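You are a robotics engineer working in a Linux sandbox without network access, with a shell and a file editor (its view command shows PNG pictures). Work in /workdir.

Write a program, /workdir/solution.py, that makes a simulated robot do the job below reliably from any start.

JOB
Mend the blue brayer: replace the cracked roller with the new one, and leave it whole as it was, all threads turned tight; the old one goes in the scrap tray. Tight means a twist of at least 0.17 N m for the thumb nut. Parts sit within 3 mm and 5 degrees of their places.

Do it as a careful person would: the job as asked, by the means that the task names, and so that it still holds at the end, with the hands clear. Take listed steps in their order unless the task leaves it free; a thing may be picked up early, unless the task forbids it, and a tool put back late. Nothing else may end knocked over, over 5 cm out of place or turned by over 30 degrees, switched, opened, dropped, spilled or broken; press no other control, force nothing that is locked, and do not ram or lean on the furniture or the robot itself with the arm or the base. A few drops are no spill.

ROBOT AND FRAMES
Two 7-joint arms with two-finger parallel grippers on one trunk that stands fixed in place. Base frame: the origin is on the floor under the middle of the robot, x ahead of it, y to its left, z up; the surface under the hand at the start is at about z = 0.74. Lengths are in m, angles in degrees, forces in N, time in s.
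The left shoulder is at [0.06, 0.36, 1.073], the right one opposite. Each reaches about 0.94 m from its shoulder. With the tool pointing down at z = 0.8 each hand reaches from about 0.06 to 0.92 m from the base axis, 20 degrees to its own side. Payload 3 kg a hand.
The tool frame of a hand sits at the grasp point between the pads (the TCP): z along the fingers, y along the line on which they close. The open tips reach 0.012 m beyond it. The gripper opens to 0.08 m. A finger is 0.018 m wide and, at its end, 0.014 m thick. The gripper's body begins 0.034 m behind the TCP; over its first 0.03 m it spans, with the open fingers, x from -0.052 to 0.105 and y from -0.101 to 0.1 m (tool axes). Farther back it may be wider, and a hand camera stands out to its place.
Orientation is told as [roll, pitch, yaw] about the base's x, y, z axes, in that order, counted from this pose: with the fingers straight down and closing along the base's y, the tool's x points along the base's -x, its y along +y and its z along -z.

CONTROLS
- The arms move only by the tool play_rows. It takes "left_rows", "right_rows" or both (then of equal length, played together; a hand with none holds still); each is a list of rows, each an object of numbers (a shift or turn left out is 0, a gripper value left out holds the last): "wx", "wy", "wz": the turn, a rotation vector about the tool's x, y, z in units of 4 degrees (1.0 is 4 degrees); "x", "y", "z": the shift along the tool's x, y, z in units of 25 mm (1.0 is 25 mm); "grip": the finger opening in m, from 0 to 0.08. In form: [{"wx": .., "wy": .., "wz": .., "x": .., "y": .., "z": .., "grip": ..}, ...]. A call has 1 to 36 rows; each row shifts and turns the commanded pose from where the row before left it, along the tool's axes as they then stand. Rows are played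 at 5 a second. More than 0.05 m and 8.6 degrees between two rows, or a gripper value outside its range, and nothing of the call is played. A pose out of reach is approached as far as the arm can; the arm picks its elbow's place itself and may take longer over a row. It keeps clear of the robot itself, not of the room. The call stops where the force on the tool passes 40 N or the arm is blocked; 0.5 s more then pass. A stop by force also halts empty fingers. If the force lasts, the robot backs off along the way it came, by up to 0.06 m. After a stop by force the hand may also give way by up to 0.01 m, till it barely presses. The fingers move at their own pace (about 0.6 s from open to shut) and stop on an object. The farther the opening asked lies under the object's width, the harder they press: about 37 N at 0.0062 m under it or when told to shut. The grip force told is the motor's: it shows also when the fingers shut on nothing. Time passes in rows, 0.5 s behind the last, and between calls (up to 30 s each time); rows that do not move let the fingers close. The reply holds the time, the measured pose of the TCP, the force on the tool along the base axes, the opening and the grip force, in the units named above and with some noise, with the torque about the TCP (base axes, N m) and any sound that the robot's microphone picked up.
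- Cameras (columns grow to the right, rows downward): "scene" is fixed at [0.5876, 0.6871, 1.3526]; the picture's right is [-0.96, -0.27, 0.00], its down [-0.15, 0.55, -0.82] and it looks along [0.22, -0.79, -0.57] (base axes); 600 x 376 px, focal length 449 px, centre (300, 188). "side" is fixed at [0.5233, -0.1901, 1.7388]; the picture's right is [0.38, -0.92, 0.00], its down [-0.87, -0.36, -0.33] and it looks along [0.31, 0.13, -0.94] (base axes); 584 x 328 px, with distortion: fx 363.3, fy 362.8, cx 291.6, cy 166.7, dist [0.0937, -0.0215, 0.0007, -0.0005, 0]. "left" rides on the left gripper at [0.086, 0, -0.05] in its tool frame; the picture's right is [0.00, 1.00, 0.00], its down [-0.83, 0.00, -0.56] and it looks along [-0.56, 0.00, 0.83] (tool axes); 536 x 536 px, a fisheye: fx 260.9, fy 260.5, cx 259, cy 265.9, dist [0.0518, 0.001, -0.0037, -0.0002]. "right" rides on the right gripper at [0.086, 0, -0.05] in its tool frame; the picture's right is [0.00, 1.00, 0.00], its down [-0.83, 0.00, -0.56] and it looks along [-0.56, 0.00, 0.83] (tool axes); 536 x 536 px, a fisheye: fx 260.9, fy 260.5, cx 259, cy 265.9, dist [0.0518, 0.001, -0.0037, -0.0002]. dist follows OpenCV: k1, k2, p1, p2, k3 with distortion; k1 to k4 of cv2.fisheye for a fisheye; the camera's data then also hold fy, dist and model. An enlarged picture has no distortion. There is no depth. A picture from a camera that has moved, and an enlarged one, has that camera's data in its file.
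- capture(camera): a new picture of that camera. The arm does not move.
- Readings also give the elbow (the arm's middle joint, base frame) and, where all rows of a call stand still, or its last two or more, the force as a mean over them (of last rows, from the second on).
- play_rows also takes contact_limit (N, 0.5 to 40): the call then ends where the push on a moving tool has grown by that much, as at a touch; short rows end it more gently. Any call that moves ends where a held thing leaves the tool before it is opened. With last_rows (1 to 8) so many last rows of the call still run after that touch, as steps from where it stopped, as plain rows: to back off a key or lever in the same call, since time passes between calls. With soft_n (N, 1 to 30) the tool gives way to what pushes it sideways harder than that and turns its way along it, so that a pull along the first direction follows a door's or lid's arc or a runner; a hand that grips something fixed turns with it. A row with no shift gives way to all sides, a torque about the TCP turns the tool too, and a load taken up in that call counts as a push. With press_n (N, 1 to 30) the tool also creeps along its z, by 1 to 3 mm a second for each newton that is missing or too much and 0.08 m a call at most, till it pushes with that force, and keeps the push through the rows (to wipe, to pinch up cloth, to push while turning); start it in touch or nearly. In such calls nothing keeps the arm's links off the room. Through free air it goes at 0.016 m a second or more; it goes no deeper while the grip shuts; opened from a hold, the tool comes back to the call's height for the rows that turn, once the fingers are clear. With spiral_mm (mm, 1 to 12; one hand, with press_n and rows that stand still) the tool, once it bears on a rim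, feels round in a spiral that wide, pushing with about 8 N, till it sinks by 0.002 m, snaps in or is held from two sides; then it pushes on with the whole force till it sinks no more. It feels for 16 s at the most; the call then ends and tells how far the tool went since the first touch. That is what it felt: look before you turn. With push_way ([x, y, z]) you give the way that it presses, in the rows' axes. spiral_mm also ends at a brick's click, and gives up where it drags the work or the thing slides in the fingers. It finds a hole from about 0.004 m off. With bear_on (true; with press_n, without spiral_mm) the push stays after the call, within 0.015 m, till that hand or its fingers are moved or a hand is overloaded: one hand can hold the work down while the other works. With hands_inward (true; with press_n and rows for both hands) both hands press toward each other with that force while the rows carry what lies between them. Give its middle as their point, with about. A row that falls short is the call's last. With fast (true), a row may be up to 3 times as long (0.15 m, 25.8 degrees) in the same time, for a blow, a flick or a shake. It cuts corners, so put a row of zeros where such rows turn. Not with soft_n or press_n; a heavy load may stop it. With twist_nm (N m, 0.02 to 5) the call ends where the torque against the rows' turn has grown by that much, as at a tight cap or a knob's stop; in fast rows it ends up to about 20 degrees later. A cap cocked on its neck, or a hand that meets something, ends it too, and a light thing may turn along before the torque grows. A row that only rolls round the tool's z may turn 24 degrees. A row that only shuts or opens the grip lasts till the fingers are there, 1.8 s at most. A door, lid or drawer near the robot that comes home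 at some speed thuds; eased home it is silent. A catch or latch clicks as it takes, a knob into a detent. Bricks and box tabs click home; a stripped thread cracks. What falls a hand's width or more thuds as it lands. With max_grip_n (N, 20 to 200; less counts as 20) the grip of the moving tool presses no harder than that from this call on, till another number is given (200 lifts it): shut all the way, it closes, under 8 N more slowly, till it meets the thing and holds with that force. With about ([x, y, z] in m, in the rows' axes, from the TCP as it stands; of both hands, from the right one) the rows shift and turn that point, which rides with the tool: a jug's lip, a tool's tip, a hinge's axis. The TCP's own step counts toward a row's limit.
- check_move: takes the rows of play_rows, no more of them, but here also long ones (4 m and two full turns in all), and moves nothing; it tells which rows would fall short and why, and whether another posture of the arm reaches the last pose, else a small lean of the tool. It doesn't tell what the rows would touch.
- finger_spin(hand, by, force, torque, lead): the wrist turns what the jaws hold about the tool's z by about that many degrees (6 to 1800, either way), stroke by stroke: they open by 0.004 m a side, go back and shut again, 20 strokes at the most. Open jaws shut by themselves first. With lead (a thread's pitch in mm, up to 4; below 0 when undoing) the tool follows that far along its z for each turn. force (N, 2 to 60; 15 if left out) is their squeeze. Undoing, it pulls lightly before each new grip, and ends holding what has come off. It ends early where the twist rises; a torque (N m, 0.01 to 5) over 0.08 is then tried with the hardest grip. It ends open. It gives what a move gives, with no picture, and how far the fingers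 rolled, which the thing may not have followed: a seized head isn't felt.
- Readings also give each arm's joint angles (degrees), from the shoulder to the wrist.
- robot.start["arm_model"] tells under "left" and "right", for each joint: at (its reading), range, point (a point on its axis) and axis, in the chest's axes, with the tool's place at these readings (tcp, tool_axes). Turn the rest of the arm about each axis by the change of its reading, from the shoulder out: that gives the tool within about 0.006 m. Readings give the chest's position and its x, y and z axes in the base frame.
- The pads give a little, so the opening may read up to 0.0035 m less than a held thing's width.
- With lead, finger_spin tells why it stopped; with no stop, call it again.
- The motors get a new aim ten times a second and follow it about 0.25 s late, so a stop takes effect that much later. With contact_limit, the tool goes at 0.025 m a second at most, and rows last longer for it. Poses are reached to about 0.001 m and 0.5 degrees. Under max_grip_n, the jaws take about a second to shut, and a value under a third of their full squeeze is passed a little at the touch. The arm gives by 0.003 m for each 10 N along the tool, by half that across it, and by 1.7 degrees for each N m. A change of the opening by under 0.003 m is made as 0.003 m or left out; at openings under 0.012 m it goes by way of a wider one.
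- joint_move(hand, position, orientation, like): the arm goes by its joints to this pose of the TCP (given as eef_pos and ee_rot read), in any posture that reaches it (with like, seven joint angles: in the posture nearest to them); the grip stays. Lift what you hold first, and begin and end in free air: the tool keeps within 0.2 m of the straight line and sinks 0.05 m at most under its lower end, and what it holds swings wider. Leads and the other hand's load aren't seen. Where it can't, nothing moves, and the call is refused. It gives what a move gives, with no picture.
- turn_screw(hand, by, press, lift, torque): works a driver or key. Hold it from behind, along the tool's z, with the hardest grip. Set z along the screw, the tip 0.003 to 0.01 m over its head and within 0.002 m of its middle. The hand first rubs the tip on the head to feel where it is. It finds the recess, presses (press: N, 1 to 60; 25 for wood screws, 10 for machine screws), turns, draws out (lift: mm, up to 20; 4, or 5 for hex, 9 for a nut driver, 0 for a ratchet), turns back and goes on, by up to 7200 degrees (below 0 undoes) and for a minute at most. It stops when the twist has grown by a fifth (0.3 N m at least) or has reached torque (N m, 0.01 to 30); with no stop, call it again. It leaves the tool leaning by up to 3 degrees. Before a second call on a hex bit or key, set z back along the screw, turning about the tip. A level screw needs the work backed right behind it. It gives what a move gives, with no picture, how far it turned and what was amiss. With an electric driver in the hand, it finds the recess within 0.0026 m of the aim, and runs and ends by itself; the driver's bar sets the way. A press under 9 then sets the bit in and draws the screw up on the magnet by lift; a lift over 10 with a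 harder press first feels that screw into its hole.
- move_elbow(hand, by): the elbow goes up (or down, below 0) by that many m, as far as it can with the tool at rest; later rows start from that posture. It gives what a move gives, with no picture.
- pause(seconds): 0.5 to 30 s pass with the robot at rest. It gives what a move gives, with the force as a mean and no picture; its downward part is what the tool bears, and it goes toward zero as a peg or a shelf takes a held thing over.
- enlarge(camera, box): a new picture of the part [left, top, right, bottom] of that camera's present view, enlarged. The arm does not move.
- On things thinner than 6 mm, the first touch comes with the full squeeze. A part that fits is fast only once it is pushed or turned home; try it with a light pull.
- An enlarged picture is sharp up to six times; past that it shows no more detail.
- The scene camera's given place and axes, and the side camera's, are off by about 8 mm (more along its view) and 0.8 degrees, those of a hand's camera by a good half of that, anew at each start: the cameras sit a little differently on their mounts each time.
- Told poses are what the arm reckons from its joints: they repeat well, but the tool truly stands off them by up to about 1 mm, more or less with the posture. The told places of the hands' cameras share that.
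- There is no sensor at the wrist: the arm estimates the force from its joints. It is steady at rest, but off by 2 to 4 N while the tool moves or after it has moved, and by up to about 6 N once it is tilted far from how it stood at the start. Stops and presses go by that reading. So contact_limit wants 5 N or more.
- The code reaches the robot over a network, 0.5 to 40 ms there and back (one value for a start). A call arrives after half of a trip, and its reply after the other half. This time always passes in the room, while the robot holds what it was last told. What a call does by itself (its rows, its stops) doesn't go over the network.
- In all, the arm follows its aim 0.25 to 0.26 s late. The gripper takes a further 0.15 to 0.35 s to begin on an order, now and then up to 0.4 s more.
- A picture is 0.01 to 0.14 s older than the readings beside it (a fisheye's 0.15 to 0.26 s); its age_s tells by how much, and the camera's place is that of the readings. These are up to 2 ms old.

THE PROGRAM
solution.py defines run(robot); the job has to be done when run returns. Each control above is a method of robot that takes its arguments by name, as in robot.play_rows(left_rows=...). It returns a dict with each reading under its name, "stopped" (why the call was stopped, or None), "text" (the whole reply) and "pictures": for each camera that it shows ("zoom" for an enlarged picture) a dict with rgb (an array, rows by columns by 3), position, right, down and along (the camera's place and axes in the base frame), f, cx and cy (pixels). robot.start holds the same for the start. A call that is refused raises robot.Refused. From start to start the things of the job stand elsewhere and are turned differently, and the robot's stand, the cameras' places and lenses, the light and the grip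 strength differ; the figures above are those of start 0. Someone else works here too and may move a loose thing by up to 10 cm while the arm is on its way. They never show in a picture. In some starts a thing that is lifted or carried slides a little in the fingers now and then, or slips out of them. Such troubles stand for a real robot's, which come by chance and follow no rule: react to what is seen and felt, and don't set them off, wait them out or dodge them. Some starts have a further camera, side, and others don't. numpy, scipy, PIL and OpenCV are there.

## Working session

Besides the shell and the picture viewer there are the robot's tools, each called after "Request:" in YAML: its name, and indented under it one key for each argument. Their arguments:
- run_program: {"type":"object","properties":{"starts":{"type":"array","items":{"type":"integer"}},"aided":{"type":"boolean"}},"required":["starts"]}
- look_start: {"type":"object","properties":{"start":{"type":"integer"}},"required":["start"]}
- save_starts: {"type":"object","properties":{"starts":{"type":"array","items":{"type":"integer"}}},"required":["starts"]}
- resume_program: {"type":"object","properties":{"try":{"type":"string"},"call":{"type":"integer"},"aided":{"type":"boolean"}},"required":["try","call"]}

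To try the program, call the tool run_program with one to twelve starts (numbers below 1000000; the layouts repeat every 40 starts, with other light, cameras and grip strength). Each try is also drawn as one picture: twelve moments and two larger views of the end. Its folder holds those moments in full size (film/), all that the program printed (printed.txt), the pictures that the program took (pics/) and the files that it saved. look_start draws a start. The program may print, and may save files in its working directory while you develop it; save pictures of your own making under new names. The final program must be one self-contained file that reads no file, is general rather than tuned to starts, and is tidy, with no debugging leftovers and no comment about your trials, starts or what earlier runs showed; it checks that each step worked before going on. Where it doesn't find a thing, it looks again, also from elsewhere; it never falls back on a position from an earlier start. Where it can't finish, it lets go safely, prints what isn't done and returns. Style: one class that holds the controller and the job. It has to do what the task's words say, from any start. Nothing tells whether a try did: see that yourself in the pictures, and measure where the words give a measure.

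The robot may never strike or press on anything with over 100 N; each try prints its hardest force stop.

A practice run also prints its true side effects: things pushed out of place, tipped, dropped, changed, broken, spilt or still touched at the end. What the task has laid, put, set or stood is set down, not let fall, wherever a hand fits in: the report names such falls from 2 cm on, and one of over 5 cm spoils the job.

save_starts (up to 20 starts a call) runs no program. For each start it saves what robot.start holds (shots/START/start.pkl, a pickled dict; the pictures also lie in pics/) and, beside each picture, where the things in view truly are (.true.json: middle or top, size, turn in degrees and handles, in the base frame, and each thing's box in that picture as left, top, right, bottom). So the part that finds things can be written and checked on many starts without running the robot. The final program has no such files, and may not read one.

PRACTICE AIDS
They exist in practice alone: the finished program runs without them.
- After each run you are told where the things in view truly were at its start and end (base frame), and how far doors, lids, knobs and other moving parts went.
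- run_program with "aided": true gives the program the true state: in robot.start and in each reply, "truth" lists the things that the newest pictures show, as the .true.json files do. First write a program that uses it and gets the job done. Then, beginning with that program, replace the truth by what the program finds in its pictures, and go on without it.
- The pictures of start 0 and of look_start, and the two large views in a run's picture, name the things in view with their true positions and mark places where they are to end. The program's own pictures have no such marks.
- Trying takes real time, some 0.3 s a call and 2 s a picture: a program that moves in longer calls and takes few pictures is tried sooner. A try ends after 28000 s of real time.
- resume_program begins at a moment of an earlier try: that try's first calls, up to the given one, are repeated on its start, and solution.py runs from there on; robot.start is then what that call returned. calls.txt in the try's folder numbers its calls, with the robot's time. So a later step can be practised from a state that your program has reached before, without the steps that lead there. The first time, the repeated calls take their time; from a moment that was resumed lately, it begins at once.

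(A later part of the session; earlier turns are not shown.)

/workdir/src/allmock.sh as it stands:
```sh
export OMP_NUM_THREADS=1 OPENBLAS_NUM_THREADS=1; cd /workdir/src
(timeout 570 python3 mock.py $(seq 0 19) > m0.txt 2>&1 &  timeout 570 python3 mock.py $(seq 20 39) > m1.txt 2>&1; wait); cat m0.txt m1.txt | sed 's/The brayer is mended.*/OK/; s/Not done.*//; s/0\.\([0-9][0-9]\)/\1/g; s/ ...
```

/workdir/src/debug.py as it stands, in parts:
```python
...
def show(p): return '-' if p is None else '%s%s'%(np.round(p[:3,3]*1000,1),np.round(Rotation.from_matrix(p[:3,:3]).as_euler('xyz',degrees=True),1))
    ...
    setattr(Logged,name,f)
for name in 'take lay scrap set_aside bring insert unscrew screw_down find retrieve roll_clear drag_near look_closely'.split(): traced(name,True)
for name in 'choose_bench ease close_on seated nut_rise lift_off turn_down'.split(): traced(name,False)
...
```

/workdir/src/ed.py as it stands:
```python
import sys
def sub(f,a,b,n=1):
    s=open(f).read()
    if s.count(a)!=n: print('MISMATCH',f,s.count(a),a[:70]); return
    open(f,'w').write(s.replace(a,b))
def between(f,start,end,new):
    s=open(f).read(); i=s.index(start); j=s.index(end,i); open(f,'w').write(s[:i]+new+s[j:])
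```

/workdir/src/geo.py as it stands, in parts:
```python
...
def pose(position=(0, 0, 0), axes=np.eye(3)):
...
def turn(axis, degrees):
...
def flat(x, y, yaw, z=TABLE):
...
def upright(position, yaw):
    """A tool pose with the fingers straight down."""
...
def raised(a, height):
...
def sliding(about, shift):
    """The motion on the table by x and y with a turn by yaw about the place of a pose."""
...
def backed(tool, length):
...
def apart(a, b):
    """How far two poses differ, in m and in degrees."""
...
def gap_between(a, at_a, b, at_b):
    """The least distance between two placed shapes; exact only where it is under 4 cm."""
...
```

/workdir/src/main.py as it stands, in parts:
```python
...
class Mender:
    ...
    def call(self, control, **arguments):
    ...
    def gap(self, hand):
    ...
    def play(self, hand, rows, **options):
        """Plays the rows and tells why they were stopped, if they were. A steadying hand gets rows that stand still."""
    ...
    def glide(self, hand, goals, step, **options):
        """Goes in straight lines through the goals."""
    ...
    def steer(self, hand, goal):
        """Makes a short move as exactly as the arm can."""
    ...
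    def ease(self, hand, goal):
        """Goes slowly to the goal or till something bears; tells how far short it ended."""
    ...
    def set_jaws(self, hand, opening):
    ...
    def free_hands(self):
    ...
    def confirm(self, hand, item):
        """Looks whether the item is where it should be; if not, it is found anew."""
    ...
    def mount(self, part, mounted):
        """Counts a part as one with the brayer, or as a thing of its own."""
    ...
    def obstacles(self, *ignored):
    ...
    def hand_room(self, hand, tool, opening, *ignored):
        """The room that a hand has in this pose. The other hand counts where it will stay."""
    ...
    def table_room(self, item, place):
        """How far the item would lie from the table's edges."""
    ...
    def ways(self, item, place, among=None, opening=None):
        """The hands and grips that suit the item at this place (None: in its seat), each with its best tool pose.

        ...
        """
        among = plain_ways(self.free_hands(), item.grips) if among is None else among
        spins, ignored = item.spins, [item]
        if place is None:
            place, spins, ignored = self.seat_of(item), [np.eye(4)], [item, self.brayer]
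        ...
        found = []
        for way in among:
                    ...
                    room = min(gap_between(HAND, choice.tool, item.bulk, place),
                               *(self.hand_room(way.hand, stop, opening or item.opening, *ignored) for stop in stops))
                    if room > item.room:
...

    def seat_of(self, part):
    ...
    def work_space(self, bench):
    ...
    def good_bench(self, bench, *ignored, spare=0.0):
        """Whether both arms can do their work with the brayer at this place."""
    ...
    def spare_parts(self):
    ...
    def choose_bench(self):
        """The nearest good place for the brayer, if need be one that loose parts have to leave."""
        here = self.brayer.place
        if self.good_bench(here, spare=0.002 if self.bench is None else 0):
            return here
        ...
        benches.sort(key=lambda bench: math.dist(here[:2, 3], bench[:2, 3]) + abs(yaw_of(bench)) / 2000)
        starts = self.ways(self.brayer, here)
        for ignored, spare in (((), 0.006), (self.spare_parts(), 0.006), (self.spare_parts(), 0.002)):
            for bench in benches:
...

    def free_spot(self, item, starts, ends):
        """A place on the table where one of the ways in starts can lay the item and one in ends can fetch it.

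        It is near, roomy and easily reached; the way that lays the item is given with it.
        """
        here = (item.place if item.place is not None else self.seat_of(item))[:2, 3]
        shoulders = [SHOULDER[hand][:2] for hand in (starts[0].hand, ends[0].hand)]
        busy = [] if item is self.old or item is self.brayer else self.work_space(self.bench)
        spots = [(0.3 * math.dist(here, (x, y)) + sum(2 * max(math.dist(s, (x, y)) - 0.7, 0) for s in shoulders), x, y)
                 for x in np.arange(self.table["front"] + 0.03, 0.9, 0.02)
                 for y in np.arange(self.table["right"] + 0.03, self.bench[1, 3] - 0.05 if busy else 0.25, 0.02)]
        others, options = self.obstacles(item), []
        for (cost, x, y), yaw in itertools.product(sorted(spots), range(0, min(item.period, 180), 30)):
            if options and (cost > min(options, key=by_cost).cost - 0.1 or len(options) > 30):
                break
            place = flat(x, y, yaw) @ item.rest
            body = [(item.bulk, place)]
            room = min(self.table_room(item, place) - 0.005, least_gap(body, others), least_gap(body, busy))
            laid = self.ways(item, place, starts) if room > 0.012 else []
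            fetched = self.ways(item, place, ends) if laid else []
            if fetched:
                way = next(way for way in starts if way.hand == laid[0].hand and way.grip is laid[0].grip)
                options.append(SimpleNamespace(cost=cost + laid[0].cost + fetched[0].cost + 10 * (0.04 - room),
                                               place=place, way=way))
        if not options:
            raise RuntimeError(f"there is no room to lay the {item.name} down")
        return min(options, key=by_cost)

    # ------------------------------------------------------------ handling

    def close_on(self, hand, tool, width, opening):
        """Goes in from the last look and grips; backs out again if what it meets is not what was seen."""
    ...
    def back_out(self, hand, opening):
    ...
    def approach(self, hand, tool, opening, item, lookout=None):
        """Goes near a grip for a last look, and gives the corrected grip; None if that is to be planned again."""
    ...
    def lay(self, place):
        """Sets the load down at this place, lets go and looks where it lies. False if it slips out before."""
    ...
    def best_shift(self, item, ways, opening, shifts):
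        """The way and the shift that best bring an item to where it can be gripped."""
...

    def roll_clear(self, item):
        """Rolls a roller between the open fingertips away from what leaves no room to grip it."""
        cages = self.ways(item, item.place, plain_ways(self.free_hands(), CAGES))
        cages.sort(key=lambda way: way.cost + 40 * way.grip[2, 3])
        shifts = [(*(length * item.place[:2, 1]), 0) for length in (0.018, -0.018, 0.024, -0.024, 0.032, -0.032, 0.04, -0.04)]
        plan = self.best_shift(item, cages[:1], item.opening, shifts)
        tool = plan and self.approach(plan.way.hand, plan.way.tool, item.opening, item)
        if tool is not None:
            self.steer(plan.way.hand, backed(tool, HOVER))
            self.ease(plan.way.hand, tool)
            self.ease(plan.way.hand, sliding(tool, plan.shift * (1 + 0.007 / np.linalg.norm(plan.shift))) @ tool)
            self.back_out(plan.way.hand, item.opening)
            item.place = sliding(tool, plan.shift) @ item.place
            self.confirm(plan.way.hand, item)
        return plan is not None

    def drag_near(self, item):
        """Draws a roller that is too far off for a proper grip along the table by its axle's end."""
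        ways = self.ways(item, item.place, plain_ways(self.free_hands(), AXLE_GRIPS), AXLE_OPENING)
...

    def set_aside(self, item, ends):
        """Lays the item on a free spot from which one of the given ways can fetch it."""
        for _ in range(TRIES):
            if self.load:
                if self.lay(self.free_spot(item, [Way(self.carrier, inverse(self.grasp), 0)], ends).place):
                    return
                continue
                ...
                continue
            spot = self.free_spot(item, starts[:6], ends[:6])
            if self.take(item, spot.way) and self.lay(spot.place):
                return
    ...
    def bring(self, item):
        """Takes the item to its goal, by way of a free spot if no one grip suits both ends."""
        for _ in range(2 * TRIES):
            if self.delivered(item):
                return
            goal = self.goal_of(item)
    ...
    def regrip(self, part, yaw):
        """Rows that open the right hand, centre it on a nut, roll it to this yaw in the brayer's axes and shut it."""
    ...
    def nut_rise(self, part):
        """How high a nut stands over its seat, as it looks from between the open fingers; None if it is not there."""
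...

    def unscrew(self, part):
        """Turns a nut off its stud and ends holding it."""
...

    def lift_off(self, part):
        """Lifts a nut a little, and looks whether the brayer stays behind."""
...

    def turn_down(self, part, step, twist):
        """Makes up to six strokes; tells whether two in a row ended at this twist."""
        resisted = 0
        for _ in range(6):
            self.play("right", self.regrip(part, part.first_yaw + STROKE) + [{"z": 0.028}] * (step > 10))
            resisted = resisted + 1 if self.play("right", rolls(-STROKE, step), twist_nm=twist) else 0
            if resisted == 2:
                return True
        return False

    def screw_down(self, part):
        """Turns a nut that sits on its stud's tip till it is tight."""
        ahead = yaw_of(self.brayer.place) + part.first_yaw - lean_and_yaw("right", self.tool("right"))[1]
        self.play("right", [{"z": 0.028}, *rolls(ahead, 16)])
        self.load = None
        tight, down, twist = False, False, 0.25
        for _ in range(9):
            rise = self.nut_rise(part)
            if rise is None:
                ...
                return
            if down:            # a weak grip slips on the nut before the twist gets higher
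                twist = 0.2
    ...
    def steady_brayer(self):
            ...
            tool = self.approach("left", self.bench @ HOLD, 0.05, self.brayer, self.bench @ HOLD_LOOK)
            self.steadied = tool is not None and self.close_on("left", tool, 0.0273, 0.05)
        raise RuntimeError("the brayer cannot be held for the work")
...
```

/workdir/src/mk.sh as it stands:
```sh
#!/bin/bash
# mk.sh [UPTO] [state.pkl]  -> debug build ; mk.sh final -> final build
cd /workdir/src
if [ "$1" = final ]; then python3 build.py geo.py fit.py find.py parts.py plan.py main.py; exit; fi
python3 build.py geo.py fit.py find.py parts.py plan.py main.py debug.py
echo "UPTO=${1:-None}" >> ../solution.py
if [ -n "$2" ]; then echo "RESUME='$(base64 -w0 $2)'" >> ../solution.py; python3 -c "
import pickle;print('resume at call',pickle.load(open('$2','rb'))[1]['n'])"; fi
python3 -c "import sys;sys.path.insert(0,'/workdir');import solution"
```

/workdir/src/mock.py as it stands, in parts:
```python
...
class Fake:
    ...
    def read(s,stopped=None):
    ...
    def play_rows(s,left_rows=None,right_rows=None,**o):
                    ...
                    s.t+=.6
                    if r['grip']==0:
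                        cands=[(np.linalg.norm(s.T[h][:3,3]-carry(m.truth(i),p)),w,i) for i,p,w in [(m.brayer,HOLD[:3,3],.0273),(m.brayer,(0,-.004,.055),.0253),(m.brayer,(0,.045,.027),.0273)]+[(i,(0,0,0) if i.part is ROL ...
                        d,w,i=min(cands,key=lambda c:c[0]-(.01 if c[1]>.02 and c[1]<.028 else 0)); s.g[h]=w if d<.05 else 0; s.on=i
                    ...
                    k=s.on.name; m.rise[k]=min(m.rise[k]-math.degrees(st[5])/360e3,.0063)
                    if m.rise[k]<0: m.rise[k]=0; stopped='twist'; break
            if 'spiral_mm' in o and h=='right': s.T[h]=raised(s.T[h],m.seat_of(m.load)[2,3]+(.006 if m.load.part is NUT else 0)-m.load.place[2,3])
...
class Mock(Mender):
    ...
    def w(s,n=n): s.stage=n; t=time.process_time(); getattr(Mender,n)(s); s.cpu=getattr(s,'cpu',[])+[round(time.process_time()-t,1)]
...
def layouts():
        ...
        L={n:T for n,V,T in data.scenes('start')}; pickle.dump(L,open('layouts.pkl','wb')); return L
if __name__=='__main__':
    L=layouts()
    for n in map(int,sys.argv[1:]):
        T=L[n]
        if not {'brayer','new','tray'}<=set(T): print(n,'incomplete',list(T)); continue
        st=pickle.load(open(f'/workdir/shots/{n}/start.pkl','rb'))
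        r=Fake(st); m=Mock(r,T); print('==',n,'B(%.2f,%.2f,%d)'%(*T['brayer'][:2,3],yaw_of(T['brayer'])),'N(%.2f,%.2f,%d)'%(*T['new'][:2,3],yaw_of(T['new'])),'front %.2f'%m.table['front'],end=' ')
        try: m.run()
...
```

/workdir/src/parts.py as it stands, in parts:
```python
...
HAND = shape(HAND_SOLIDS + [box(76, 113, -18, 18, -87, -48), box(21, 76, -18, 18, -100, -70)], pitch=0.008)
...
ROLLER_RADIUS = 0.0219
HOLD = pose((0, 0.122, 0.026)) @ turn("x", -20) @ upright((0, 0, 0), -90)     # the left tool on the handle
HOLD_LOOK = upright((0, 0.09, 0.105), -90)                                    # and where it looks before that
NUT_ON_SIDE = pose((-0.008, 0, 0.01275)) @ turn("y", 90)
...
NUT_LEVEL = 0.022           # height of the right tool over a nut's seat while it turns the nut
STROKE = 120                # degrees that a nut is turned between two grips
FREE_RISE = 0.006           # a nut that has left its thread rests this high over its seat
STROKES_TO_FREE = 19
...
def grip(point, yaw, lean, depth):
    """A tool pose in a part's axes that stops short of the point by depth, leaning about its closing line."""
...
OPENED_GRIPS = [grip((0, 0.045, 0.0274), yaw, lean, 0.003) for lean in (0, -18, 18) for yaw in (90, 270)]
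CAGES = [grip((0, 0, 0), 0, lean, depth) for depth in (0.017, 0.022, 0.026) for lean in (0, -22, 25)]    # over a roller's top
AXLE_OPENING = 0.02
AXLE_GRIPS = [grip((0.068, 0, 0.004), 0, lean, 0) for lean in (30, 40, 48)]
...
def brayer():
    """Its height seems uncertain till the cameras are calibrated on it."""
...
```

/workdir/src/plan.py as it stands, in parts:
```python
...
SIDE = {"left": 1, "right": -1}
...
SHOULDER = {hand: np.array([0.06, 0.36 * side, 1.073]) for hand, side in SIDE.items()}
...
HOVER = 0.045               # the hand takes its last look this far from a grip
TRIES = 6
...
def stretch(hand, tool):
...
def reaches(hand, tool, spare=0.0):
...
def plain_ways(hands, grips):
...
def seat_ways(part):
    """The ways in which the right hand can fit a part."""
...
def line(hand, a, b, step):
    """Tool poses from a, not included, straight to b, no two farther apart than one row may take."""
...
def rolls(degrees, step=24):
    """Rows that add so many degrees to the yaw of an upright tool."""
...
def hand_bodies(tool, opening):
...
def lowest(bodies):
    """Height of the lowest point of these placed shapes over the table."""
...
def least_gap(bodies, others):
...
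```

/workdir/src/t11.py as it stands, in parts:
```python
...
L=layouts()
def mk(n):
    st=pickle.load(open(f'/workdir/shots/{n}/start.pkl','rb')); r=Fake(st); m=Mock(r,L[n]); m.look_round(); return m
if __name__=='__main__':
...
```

View /workdir/view/a.png

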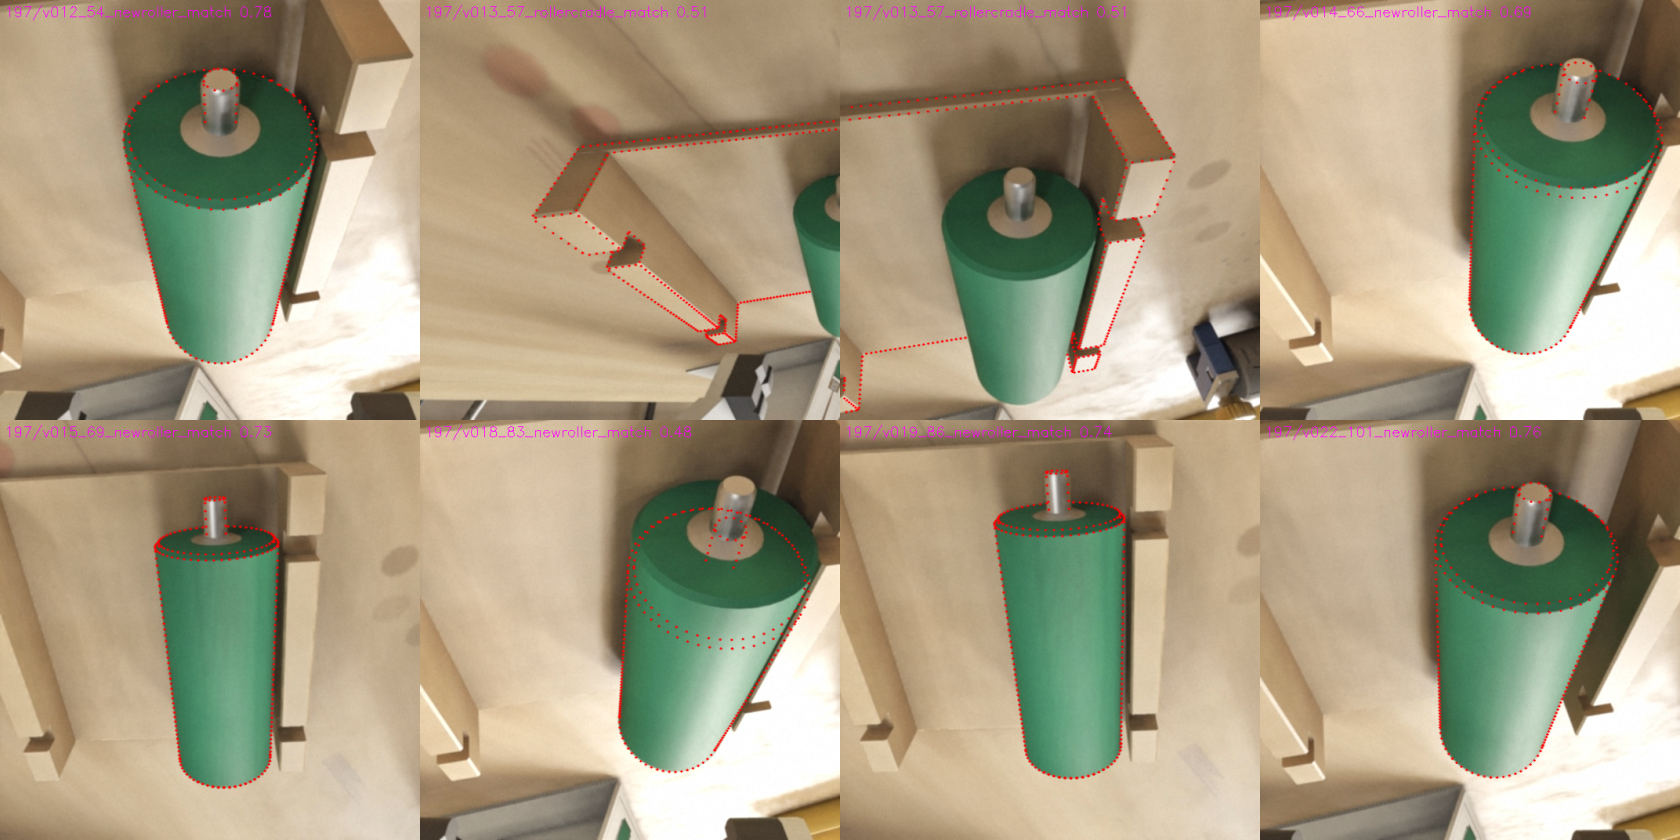

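```bash
cd /workdir/runs; for r in 026_start117 026_start120 028_start138 028_start157 028_start160 029_start154; do echo "## $r"; grep -B4 "roll_clear -> True" $r/log.txt | grep -v "steer miss" | sed 's/stopped in row/SR/; s/the force on the tool changed.*/limit/' | cut -c1-170; done; cd ../src; grep -o "^== [0-9]*\|SHIFT\[[^]]*\] c[0-9.]*" m.txt | tr '\n' ' ' | sed 's/== /\n/g' | grep SHIFT
```

```text
## 026_start117
## 026_start120
## 028_start138
  57   95.8    ! {'contact_limit': 9} SR 11 (right hand): limit
  58   97.5    ! {'contact_limit': 9} SR 4 (right hand): limit
  58   97.5   ease right [831.7 -44.7 776.1][-151.2   19.8 -118.3] -> 0.0075 gaps 0.0801 0.056 F [0.5, 0.2, 1.0]
  61   99.8   match new roller 1 True share [0.38, 0.79] step [ -0.  -14.2  -0.1  -0.    0.   -0. ] err[-0.2  0.6 -0.1] yaw 51.3/52.0 tilt 68
  61   99.8  roll_clear -> True
--
  69  110.9    ! {'contact_limit': 9} SR 9 (right hand): limit
  70  112.6    ! {'contact_limit': 9} SR 6 (right hand): limit
  70  112.6   ease right [811.4 -28.5 776.2][-151.2   19.8 -118.3] -> 0.0102 gaps 0.0801 0.056 F [-0.6, -0.2, 1.3]
  73  115.0   match new roller 1 True share [0.3, 0.79] step [  0.  -22.7  -0.2   0.   -0.   -0. ] err[-0.8  0.4 -0. ] yaw 51.2/52.0 tilt 112
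  73  115.0  roll_clear -> True
## 028_start157
  62   97.7    ! {'contact_limit': 9} SR 8 (right hand): limit
  63   99.0    ! {'contact_limit': 9} SR 2 (right hand): limit
  63   99.0   ease right [ 839.1 -170.1  792.4][ 169.2   21.7 -121.2] -> 0.0058 gaps 0.0799 0.0562 F [0.5, 0.5, 1.0]
  66  101.4   match new roller 1 True share [0.8] step [-0.  -2.6  0.5 -0.  -0.   0.1] err[-1.1 -0.5  1.1] yaw 62.9/63.0 tilt 69
  66  101.4  roll_clear -> True
## 028_start160
## 029_start154
  58   80.3   match roller cradle 2 True share [0.62, 0.62] step [-0.6 -0.3 -0.  -0.  -0.   0.3] err[ 0.5  0.8 -0. ] yaw 165.6/-14.0 tilt 0
  60   84.2   ease right [ 633.7 -346.2  794.1][-170.     0.2 -108.9] -> 0.0004 gaps 0.0799 0.056 F [1.6, 1.4, 3.5]
  61   86.1   ease right [ 610.  -338.1  794.1][-170.     0.2 -108.9] -> 0.0020 gaps 0.0799 0.0561 F [2.0, -0.9, 3.6]
  64   88.4   match new roller 1 True share [0.74] step [ 0.1 -9.5 -0.1 -0.  -0.3 -0.1] err[-0.1  0.2  0.4] yaw 71.1/-109.0 tilt 22
  64   88.4  roll_clear -> True
0 SHIFT[-06 0. 45. ] c1.57 
13 SHIFT[02 0. 0. ] c64 
18 SHIFT[-03 03 0. ] c1.01 
34 SHIFT[-02 01 0. ] c69 
37 SHIFT[ 02 -01 0. ] c1.04 
```

```bash
cd /workdir/src; cat > e1.py <<'E'
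from ed import *
sub('parts.py','HOLD = pose((0, 0.122, 0.026)) @ turn("x", -20) @ upright((0, 0, 0), -90)     # the left tool on the handle\nHOLD_LOOK = upright((0, 0.09, 0.105), -90)                                    # and where it looks before that',
 'HANDLE_WIDTH = 0.0278\nHOLD = pose((0, 0.12, 0.0195)) @ turn("x", -20) @ upright((0, 0, 0), -90)     # the left tool, deep over the handle\nHOLD_LOOK = upright((0, 0.09, 0.105), -90)                                    # and where it looks before that')
sub('parts.py','''CAGES = [grip((0, 0, 0), 0, lean, depth) for depth in (0.017, 0.022, 0.026) for lean in (0, -22, 25)]    # over a roller's top
''','''ON_ROLLER = [grip((0, 0, ROLLER_RADIUS + abs(lean) / 6500), 0, lean, 0.012) for lean in (0, -22, 22, 35)]     # tips on its top
''')
between('main.py','    def roll_clear(self, item):','    def drag_near','''    def roll_clear(self, item):
        """Rolls a roller under the shut fingertips away from what leaves no room to grip it."""
        ways = self.ways(item, item.place, plain_ways(self.free_hands(), ON_ROLLER), 0)
        shifts = [(*(length * item.place[:2, 1]), 0) for length in (0.018, -0.018, 0.027, -0.027, 0.036, -0.036)]
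        plan = self.best_shift(item, ways[:2], 0, shifts)
        tool = plan and self.approach(plan.way.hand, plan.way.tool, 0, item)
        if tool is not None:
            hand = plan.way.hand
            start, end = (backed(sliding(tool, times * plan.shift) @ tool, 0.008) for times in (-0.5, 1.5))
            path = [start] + line(hand, start, end, 0.003)
            self.glide(hand, [backed(start, HOVER - 0.008), start], 0.012)
            self.call("play_rows", **{hand + "_rows": [{}] * 8 + list(map(row, path, path[1:]))}, press_n=6)
            self.back_out(hand, 0)
            item.place = sliding(tool, plan.shift) @ item.place
            self.confirm(hand, item)
        return plan is not None

''')
sub('main.py','''        spins, ignored = item.spins, [item]
''','''        spins, ignored, opening = item.spins, [item], item.opening if opening is None else opening
''')
sub('main.py','stop, opening or item.opening, *ignored)','stop, opening, *ignored)')
sub('main.py','''        for _ in range(TRIES):
            if self.load:
                if self.lay(self.free_spot''','''        for _ in range(2 * TRIES):
            if self.load:
                if self.lay(self.free_spot''')
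between('main.py','    def unscrew(self, part):','    def lift_off','''    def reach_nut(self, part):
        """Steadies the brayer and brings the open fingers round a nut on its stud."""
        self.mount(part, True)
        self.steady_brayer()
        on_nut = part.seat @ upright((0, 0, NUT_LEVEL), 90)
        for _ in range(TRIES):
            tool = self.approach("right", self.brayer.place @ on_nut, 0.032, self.brayer)
            if tool is not None:
                self.steer("right", backed(tool, HOVER))
                if self.ease("right", tool) < 0.003:
                    return self.mount(part, False)
                self.back_out("right", 0.032)
        raise RuntimeError(f"the fingers do not get round the {part.name}")

    def renew_hold(self, part):
        """Grips the handle anew once it has crept in the fingers; failing that, both hands begin afresh."""
        hold = self.brayer.place @ HOLD
        if self.gap("left") < HANDLE_WIDTH - 0.0015 or self.tool("left")[2, 3] > hold[2, 3] + 0.0045:
            self.steadied = False
            self.set_jaws("left", 0.05)
            self.steadied = self.close_on("left", hold, HANDLE_WIDTH, 0.05)
        if not self.steadied:
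            self.back_out("right", 0.032)
            self.reach_nut(part)

    def turn_up(self, part, strokes):
        for _ in range(strokes):
            self.renew_hold(part)
            self.play("right", self.regrip(part, part.first_yaw) + rolls(STROKE))

    def unscrew(self, part):
        """Turns a nut off its stud and ends holding it."""
        self.reach_nut(part)
        for strokes in (0, 3, STROKES_TO_FREE - 1, 4, 4, 4, 6):
            self.turn_up(part, strokes)
            rise = self.nut_rise(part)
            if rise is None:
                return
            if not strokes:
                part.tight_rise = rise
            elif rise - part.tight_rise > FREE_RISE - 0.001 and self.lift_off(part):
                return
        raise RuntimeError(f"the {part.name} does not come off")

''')
between('main.py','    def turn_down(self','    def screw_down','''    def turn_down(self, part, step, twist):
        """Makes up to six strokes; tells whether two in a row met this twist soon after their start."""
        resisted = 0
        for _ in range(6):
            self.renew_hold(part)
            self.play("right", self.regrip(part, part.first_yaw + STROKE) + [{"z": 0.028}] * (step > 10))
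            if abs(self.gap("right") - part.width) > 0.004:
                return False
            start = self.tool("right")
            stopped = self.play("right", rolls(-STROKE, step), twist_nm=twist) or ""
            resisted = resisted + 1 if "torque" in stopped and apart(start, self.tool("right"))[1] < STROKE / 2 else 0
            if resisted == 2:
                return True
        return False

''')
sub('main.py','''            if down:            # a weak''','''            if tight:           # it binds before it is down, so its thread is begun again
                self.turn_up(part, 4)
            if down:            # a weak''')
sub('main.py','for _ in range(9):\n            rise = self.nut_rise','for _ in range(10):\n            rise = self.nut_rise')
sub('main.py','self.close_on("left", tool, 0.0273, 0.05)','self.close_on("left", tool, HANDLE_WIDTH, 0.05)')
sub('mock.py',"HOLD[:3,3],.0273)","HOLD[:3,3],.0278)")
sub('mock.py',"m.rise[k]=0; stopped='twist'; break","m.rise[k]=0; stopped='torque'; break")
sub('mock.py',"if r['grip']==0:\n","if r['grip']==0 and not getattr(m,'rolling',0):\n")
sub('debug.py',"roll_clear drag_near look_closely'","roll_clear drag_near look_closely reach_nut'")
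E
python3 e1.py; export OMP_NUM_THREADS=1 OPENBLAS_NUM_THREADS=1; bash allmock.sh; grep -c OK m.txt; grep -v OK m.txt | cut -c1-300; grep -o "^== [0-9]*\|SHIFT\[[^]]*\] c[0-9.]*\|'reach[^}]*" m.txt | tr '\n' ' ' | sed 's/== /\n/g' | grep "SHIFT\|reach"
```

```text
39
== 16 B(75,05,-64) N(76,-11,0) 57 Stopped: there is no room to mend the brayer. | t 46 cpu [0.1]
0 SHIFT[-06 0. 45. ] c1.57 
13 SHIFT[03 0. 0. ] c59 
18 SHIFT[-03 02 0. ] c1.02 
34 SHIFT[-02 01 0. ] c69 
37 SHIFT[ 02 -01 0. ] c1.07 
```

```bash
cd /workdir/src; export OMP_NUM_THREADS=1 OPENBLAS_NUM_THREADS=1; cat > t23.py <<'E'
from t11 import *
import main
n=int(sys.argv[1]); m=mk(n)
for it in m.things:
    if it.place is not None: print(it.name,show(it.place))
print(m.table)
for H in (pose((0, 0.122, 0.026)) @ turn("x", -20),pose((0, 0.12, 0.0195)) @ turn("x", -20),pose((0, 0.114, 0.0195)) @ turn("x", -20),pose((0, 0.118, 0.021)) @ turn("x", -20),pose((0, 0.12, 0.0195)) @ turn("x", -14)):
    main.HOLD=H@upright((0,0,0),-90)
    benches = [flat(x, y, yaw) for x in np.arange(m.table["front"] + 0.08, 0.8, 0.01) for y in np.arange(-0.26, 0.16, 0.01) for yaw in range(-30, 31, 10)]
    for spare in (.006,.002,0):
        ok=[b for b in benches if m.good_bench(b,*m.spare_parts(),spare=spare)]
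        print(show(H),spare,len(ok),[show(b)[:60] for b in ok[:3]])
E
python3 t23.py 16
```

```text
instruction board [982.86  68.69 740.75] mm  rpy [-0.09 26.55 -2.67]
scrap tray [760. 300. 740.] mm  rpy [0. 0. 3.]
brayer [753.25  50.59 740.  ] mm  rpy [  0.   0. -64.]
new roller [ 763.22 -113.05  770.75] mm  rpy [ 0.01 -0.27 -0.57]
roller cradle [ 762.79 -153.13  740.  ] mm  rpy [ -0.     0.   179.51]
{'front': np.float64(0.5700000000000001), 'right': np.float64(-0.5)}
[  0. 122.  26.] mm  rpy [-20.   0.   0.] 0.006 0 []
[  0. 122.  26.] mm  rpy [-20.   0.   0.] 0.002 5 ['[650. -10. 740.] mm  rpy [0. 0. 0.]', '[660.  20. 740.] mm  rpy [  0.   0. -10.]', '[670.  20. 740.] mm  rpy [  0.   0. -10.]']
[  0. 122.  26.] mm  rpy [-20.   0.   0.] 0 21 ['[650. -20. 740.] mm  rpy [0. 0. 0.]', '[650. -10. 740.] mm  rpy [0. 0. 0.]', '[650.   0. 740.] mm  rpy [0. 0. 0.]']
[  0.  120.   19.5] mm  rpy [-20.   0.   0.] 0.006 0 []
[  0.  120.   19.5] mm  rpy [-20.   0.   0.] 0.002 0 []
[  0.  120.   19.5] mm  rpy [-20.   0.   0.] 0 9 ['[650. -20. 740.] mm  rpy [0. 0. 0.]', '[650. -10. 740.] mm  rpy [0. 0. 0.]', '[650.   0. 740.] mm  rpy [0. 0. 0.]']
[  0.  114.   19.5] mm  rpy [-20.   0.   0.] 0.006 0 []
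[  0.  114.   19.5] mm  rpy [-20.   0.   0.] 0.002 4 ['[650. -10. 740.] mm  rpy [0. 0. 0.]', '[660. -10. 740.] mm  rpy [  0.   0. -10.]', '[660. -10. 740.] mm  rpy [0. 0. 0.]']
[  0.  114.   19.5] mm  rpy [-20.   0.   0.] 0 14 ['[650. -20. 740.] mm  rpy [0. 0. 0.]', '[650. -10. 740.] mm  rpy [0. 0. 0.]', '[650.   0. 740.] mm  rpy [0. 0. 0.]']
[  0. 118.  21.] mm  rpy [-20.   0.   0.] 0.006 0 []
[  0. 118.  21.] mm  rpy [-20.   0.   0.] 0.002 1 ['[650. -10. 740.] mm  rpy [0. 0. 0.]']
[  0. 118.  21.] mm  rpy [-20.   0.   0.] 0 15 ['[650. -20. 740.] mm  rpy [0. 0. 0.]', '[650. -10. 740.] mm  rpy [0. 0. 0.]', '[650.   0. 740.] mm  rpy [0. 0. 0.]']
[  0.  120.   19.5] mm  rpy [-14.   0.   0.] 0.006 1 ['[650. -10. 740.] mm  rpy [0. 0. 0.]']
[  0.  120.   19.5] mm  rpy [-14.   0.   0.] 0.002 8 ['[650. -10. 740.] mm  rpy [0. 0. 0.]', '[650.   0. 740.] mm  rpy [0. 0. 0.]', '[650.  10. 740.] mm  rpy [0. 0. 0.]']
[  0.  120.   19.5] mm  rpy [-14.   0.   0.] 0 21 ['[650. -20. 740.] mm  rpy [0. 0. 0.]', '[650. -10. 740.] mm  rpy [0. 0. 0.]', '[650.   0. 740.] mm  rpy [0. 0. 0.]']
```

```bash
cd /workdir/src; export OMP_NUM_THREADS=1 OPENBLAS_NUM_THREADS=1; cat > t24.py <<'E'
from t11 import *
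import main
m=mk(16)
poses=[(p.name,p.seat @ p.seat_spin @ p.grips[0], p.opening) for p in (m.old, m.keeper)]
poses+=[(p.name+str(t),p.seat @ upright((0, 0, NUT_LEVEL), p.first_yaw + t), 0.032) for p in m.nuts for t in range(0,121,10)]
benches = [flat(x, y, yaw) for x in np.arange(m.table["front"] + 0.08, 0.8, 0.01) for y in np.arange(-0.1, 0.1, 0.01) for yaw in range(-30, 31, 10)]
for y,z,l in ((122,26,20),(120,19.5,20),(120,19.5,16),(120,19.5,14),(122,19.5,12),(122,19.5,10),(116,19.5,16)):
    main.HOLD=H=pose((0,y/1e3,z/1e3))@turn('x',-l)@upright((0,0,0),-90)
    g=sorted((least_gap(hand_bodies(H,.028),hand_bodies(raised(t,h),o)),n,h) for n,t,o in poses for h in (0,.02,.045))
    print(y,z,l,[(round(1000*a,1),n,h) for a,n,h in g[:2]],'brayer',round(1000*gap_between(HAND,H,m.brayer.bulk,np.eye(4)),1),[len([b for b in benches if m.good_bench(b,*m.spare_parts(),spare=s)]) for s in (.006,.002)])
E
python3 t24.py
```

```text
122 26 20 [(np.float64(14.9), 'near thumb nut120', 0), (np.float64(14.9), 'far thumb nut0', 0)] brayer 12.0 [0, 5]
120 19.5 20 [(np.float64(15.2), 'near thumb nut120', 0), (np.float64(15.2), 'far thumb nut0', 0)] brayer 5.2 [0, 0]
120 19.5 16 [(np.float64(11.5), 'far thumb nut0', 0), (np.float64(11.5), 'near thumb nut120', 0)] brayer 6.2 [0, 1]
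120 19.5 14 [(np.float64(9.2), 'near thumb nut120', 0), (np.float64(9.2), 'far thumb nut0', 0)] brayer 6.7 [1, 8]
122 19.5 12 [(np.float64(9.0), 'near thumb nut120', 0), (np.float64(9.0), 'far thumb nut0', 0)] brayer 7.7 [0, 2]
122 19.5 10 [(np.float64(7.0), 'far thumb nut120', 0.02), (np.float64(7.0), 'near thumb nut0', 0.02)] brayer 8.3 [0, 0]
116 19.5 16 [(np.float64(7.8), 'near thumb nut120', 0), (np.float64(7.8), 'far thumb nut0', 0)] brayer 5.1 [1, 3]
```

```bash
cd /workdir/src; export OMP_NUM_THREADS=1 OPENBLAS_NUM_THREADS=1; cat > e1.py <<'E'
from ed import *
sub('parts.py','HOLD = pose((0, 0.12, 0.0195)) @ turn("x", -20)','HOLD = pose((0, 0.12, 0.0195)) @ turn("x", -14)')
sub('main.py','spare=0.002 if self.bench is None else 0)','spare=0.002 if self.bench is None else -0.001)')
sub('main.py','''        starts = self.ways(self.brayer, here)
        for ignored, spare in (((), 0.006), (self.spare_parts(), 0.006), (self.spare_parts(), 0.002)):''','''        starts, loose = self.ways(self.brayer, here), self.spare_parts()
        for ignored, spare in (([], 0.006), (loose, 0.006), (loose, 0.002), (loose, 0)):''')
E
python3 e1.py; bash allmock.sh; grep -c OK m.txt; grep -v OK m.txt | cut -c1-300; grep -o "^== [0-9]*\|SHIFT\[[^]]*\] c[0-9.]*\|'reach[^}]*" m.txt | tr '\n' ' ' | sed 's/== /\n/g' | grep "SHIFT\|reach"; grep "== 16" m.txt; ./mk.sh None
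```

```text
39
== 11 B(69,-11,40) N(84,09,-111) 52 Stopped: there is no room to lay the new roller down. | t 46 cpu [0.1]
0 SHIFT[-06 0. 45. ] c1.57 
13 SHIFT[03 0. 0. ] c59 
18 SHIFT[-03 02 0. ] c1.02 
34 SHIFT[-02 01 0. ] c69 
37 SHIFT[ 02 -01 0. ] c1.07 
== 16 B(75,05,-64) N(76,-11,0) 57 OK l:bra(65,-01,0) r:nea(62,-21,0) r:far(66,-25,0) r:kee(68,-33,0) l:cra(76,30,2) l:bra(75,05,-64) | t 758 cpu [0.1, 3.1, 0.6, 1.2, 0.0]
```

```bash
cd /workdir/src; export OMP_NUM_THREADS=1 OPENBLAS_NUM_THREADS=1; cat > t25.py <<'E'
from t11 import *
import main
n=int(sys.argv[1]); m=mk(n)
for it in m.things:
    if it.place is not None: print(it.name,show(it.place))
print(m.table); m.bench=m.choose_bench(); print('bench',show(m.bench))
it=m.new; starts=m.ways(it,it.place); print([(w.hand,show(w.grip),round(w.cost,2)) for w in starts[:6]])
ends=seat_ways(it); busy=m.work_space(m.bench); others=m.obstacles(it)
for x in np.arange(m.table['front']+.03,.9,.02):
    line_=''
    for y in np.arange(-.36,.2,.02):
        c='.'
        for yaw in range(0,180,30):
            place=flat(x,y,yaw)@it.rest; body=[(it.bulk,place)]
            r1=min(m.table_room(it,place)-.005,least_gap(body,others)); r2=least_gap(body,busy)
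            if r1>.012:
                if c=='.': c='-'
                if m.ways(it,place,starts[:6]) and m.ways(it,place,ends):
                    c='#' if r2>.012 else ('b' if c!='#' else c)
        line_+=c
    print('%.2f'%x,line_)
E
python3 t25.py 11
```

```text
instruction board [927.5   65.97 737.1 ] mm  rpy [ 0.52 28.06 -4.95]
scrap tray [710. 250. 740.] mm  rpy [0. 0. 3.]
brayer [ 692.55 -107.7   740.  ] mm  rpy [ 0.  0. 41.]
new roller [838.  90. 762.] mm  rpy [   0.    0. -111.]
roller cradle [ 710. -290.  740.] mm  rpy [0. 0. 0.]
{'front': np.float64(0.52), 'right': np.float64(-0.55)}
bench [ 630. -130.  740.] mm  rpy [  0.   0. -10.]
[('left', '[0. 0. 6.] mm  rpy [180.   0. 180.]', np.float64(0.37)), ('left', '[-20.   0.   6.] mm  rpy [180.   0. 180.]', np.float64(0.47)), ('left', '[20.  0.  6.] mm  rpy [180.   0. 180.]', np.float64(0.47)), ('left', '[36.  0.  6.] mm  rpy [180.   0. 180.]', np.float64(0.55)), ('left', '[-36.   0.   6.] mm  rpy [180.   0. 180.]', np.float64(0.55))]
0.55 .............................
0.57 ---bbbbbbbbbbb.......bb######
0.59 ----bbbbbbbbb.b......bb####..
0.61 -------b........b....bb###...
0.63 ...............b-...bbbbb#...
0.65 ................-...bbbbb#...
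0.67 ...................bbbbbb#...
0.69 ..................bbbbbbb#...
0.71 ..................bbb#bbb#...
0.73 .................-bb#####-...
0.75 .................bbb####--...
0.77 .................bb####---...
0.79 ................-####-----...
0.81 ------------..---##--------..
0.83 ---------------------------..
0.85 -----------------------------
0.87 -----------------------------
0.89 ---------..........----------
```

```bash
cd /workdir/src; export OMP_NUM_THREADS=1 OPENBLAS_NUM_THREADS=1; cat > e1.py <<'E'
from ed import *
between('main.py','    def free_spot(self','    # ------------------------------------------------------------ handling','''    def free_spot(self, item, starts, ends):
        """A place on the table where one of the ways in starts can lay the item and one in ends can fetch it.

        It is near, roomy, easily reached and, for a part that goes into the brayer, if possible to the right of that.
        The way that lays the item is given with it.
        """
        here = (item.place if item.place is not None else self.seat_of(item))[:2, 3]
        shoulders = [SHOULDER[hand][:2] for hand in (starts[0].hand, ends[0].hand)]
        busy = [] if item is self.old or item is self.brayer else self.work_space(self.bench)
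        spots = [(0.3 * math.dist(here, (x, y)) + sum(2 * max(math.dist(s, (x, y)) - 0.7, 0) for s in shoulders)
                  + (5 if busy and y > self.bench[1, 3] - 0.05 else 0), x, y)
                 for x in np.arange(self.table["front"] + 0.03, 0.9, 0.02)
                 for y in np.arange(self.table["right"] + 0.03, 0.25, 0.02)]
        others, options = self.obstacles(item), []
        for (cost, x, y), yaw in itertools.product(sorted(spots), range(0, min(item.period, 180), 30)):
            if options and (cost > min(options, key=by_cost).cost - 0.1 or len(options) > 50):
                break
            place = flat(x, y, yaw) @ item.rest
            body = [(item.bulk, place)]
            room = min(self.table_room(item, place) - 0.005, least_gap(body, others), least_gap(body, busy))
            laid = self.ways(item, place, starts) if room > 0.007 else []
            fetched = self.ways(item, place, ends) if laid else []
            if fetched:
                way = next(way for way in starts if way.hand == laid[0].hand and way.grip is laid[0].grip)
                cost += laid[0].cost + fetched[0].cost + 10 * (0.04 - room) + 100 * max(0.013 - room, 0)
                options.append(SimpleNamespace(cost=cost, place=place, way=way))
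        if not options:
            raise RuntimeError(f"there is no room to lay the {item.name} down")
        return min(options, key=by_cost)

''')
sub('main.py','''            spot = self.free_spot(item, starts[:6], ends[:6])
''','''            starts = [way for way in starts if way.hand == ends[0].hand] or starts
            spot = self.free_spot(item, starts[:6], ends[:6])
''')
sub('mock.py',"        T=L[n]\n","""        T=dict(L[n%40]); rng=np.random.default_rng(n)
        if n>=40:
            J=lambda s,a: flat(*rng.uniform(-s,s,2),rng.uniform(-a,a),0)
            about=lambda p,j: pose(p[:3,3])@j@pose(-p[:3,3])
            k=1 if n<400 else 4
            for key in ('brayer','tray','board'):
                if key in T: T[key]=about(T[key],J(.003*(k if key=='brayer' else 1),2*k))@T[key]
            if 'cradle' in T:
                c=about(T['cradle'],J(.003*k,2*k)); near=math.dist(T['cradle'][:2,3],T['new'][:2,3])<.07
                T['new']=(c if near else about(T['new'],J(.003*k,2*k)))@T['new']; T['cradle']=c@T['cradle']
""")
sub('mock.py',"shots/{n}/start.pkl','rb'))\n        r=Fake","shots/{n%40}/start.pkl','rb'))\n        r=Fake")
E
python3 e1.py
cat > allmock.sh <<'E'
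export OMP_NUM_THREADS=1 OPENBLAS_NUM_THREADS=1; cd /workdir/src; B=${1:-0}
(timeout 570 python3 mock.py $(seq $B $((B+19))) > m0.txt 2>&1 &  timeout 570 python3 mock.py $(seq $((B+20)) $((B+39))) > m1.txt 2>&1; wait); cat m0.txt m1.txt | sed 's/The brayer is mended.*/OK/; s/Not done.*//; s/0\.\([0-9][0-9]\)/\1/g; s/ calls [0-9]*//; s/ {}//; s/ front//' | awk '/^==/{printf "%s", $0; next}{print}' | tr -s ' ' > m.txt
echo "OK: $(grep -c OK m.txt) of $(grep -c == m.txt)"; grep -v OK m.txt | cut -c1-300; grep "reach" m.txt | cut -c1-300
E
bash allmock.sh; grep "== 11\|== 29" m.txt
```

```text
OK: 40 of 40
== 11 B(69,-11,40) N(84,09,-111) 52 OK l:new(57,12,-89) r:bra(63,-13,-10) r:new(61,-42,-60) r:nea(57,-32,-30) r:far(69,-40,0) r:kee(75,-46,0) r:cra(61,08,59) l:cra(71,25,3) r:bra(69,-11,41) | t 831 cpu [0.1, 14.8, 4.1, 1.2, 0.0]
== 29 B(69,-02,1) N(82,09,-96) 57 OK l:new(62,-16,-90) r:nea(64,-28,-30) r:far(64,-34,29) r:kee(70,-42,0) r:cra(62,08,89) l:cra(76,25,3) | t 767 cpu [0.1, 7.3, 8.3, 0.9, 0.0]
```

```bash
cd /workdir/src; bash allmock.sh 40
```

```text
OK: 39 of 40
== 58 B(70,-19,4) N(88,-07,51) 62 Stopped: the new roller would not be set aside. | t 56 cpu [0.1]
```

```bash
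cd /workdir/src; bash allmock.sh 400
```

```text
OK: 40 of 40
```

```bash
cd /workdir/src; export OMP_NUM_THREADS=1 OPENBLAS_NUM_THREADS=1; python3 - <<'E'
from ed import *
s=open('mock.py').read()
i=s.index("        T=dict(L[n%40])"); j=s.index("        if not {'brayer'")
body=s[i:j]
s=s[:i]+"        T=jittered(L,n)\n"+s[j:]
s=s.replace("if __name__=='__main__':\n    L=layouts()","def jittered(L,n):\n"+''.join(l[4:]+'\n' for l in body.splitlines())+"    return T\nif __name__=='__main__':\n    L=layouts()")
open('mock.py','w').write(s)
sub('t11.py',"shots/{n}/start.pkl','rb')); r=Fake(st); m=Mock(r,L[n])","shots/{n%40}/start.pkl','rb')); r=Fake(st); m=Mock(r,jittered(L,n))")
E
cat > t26.py <<'E'
from t11 import *
m=mk(58); it=m.new
for t in m.things:
    if t.place is not None: print(t.name,show(t.place))
for hand in SIDE:
  for g in AXLE_GRIPS:
    for sp in it.spins:
        t=it.place@sp@g
        if stretch(hand,t)<.71: print(hand,show(g)[20:],show(sp)[20:],'%.3f %.3f'%(stretch(hand,t),stretch(hand,backed(t,HOVER))),reaches(hand,t),round(1000*gap_between(HAND,t,it.bulk,it.place)),round(1000*lowest(hand_bodies(t,AXLE_OPENING))),round(1000*m.hand_room(hand,t,AXLE_OPENING,it)))
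w=m.ways(it, it.place, plain_ways(m.free_hands(), AXLE_GRIPS), AXLE_OPENING); print(len(w))
E
python3 t26.py | head -50
```

```text
instruction board [ 978.86 -141.08  740.  ] mm  rpy [ 0.   27.   -5.89]
scrap tray [808.25 202.07 740.  ] mm  rpy [0.   0.   1.56]
brayer [ 702.24 -185.49  740.  ] mm  rpy [0.   0.   4.97]
new roller [880.7  -74.47 762.  ] mm  rpy [ 0.    0.   51.04]
roller cradle [ 812.55 -339.79  740.  ] mm  rpy [ 0.    0.   -0.92]
right y [180. -30. 180.]   0.   0. 180.] 0.667 0.642 False 27 10 9
right y [180. -30. 180.]  10.   0. 180.] 0.656 0.625 False 27 6 4
right y [180. -30. 180.] -10.   0. 180.] 0.682 0.662 False 27 6 15
right y [180. -30. 180.]  18.   0. 180.] 0.649 0.615 False 27 4 1
right y [180. -30. 180.] -18.   0. 180.] 0.696 0.680 False 27 4 19
right y [180. -30. 180.]  27.   0. 180.] 0.645 0.607 False 27 -3 0
right y [180. -40. 180.]   0.   0. 180.] 0.656 0.625 False 31 10 3
right y [180. -40. 180.]  10.   0. 180.] 0.648 0.613 False 31 6 -2
right y [180. -40. 180.] -10.   0. 180.] 0.668 0.642 False 31 6 8
right y [180. -40. 180.]  18.   0. 180.] 0.644 0.606 False 31 4 -3
right y [180. -40. 180.] -18.   0. 180.] 0.679 0.657 False 31 4 12
right y [180. -40. 180.]  27.   0. 180.] 0.642 0.601 False 31 -8 0
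right y [180. -40. 180.] -27.   0. 180.] 0.693 0.676 False 31 -8 0
right y [180. -48. 180.]   0.   0. 180.] 0.651 0.617 False 35 10 -2
right y [180. -48. 180.]  10.   0. 180.] 0.645 0.607 False 35 6 -3
right y [180. -48. 180.] -10.   0. 180.] 0.660 0.630 False 35 6 1
right y [180. -48. 180.]  18.   0. 180.] 0.643 0.602 False 35 2 0
right y [180. -48. 180.] -18.   0. 180.] 0.668 0.643 False 35 2 0
right y [180. -48. 180.]  27.   0. 180.] 0.643 0.600 False 35 -13 0
right y [180. -48. 180.] -27.   0. 180.] 0.680 0.659 False 35 -13 0
0
```

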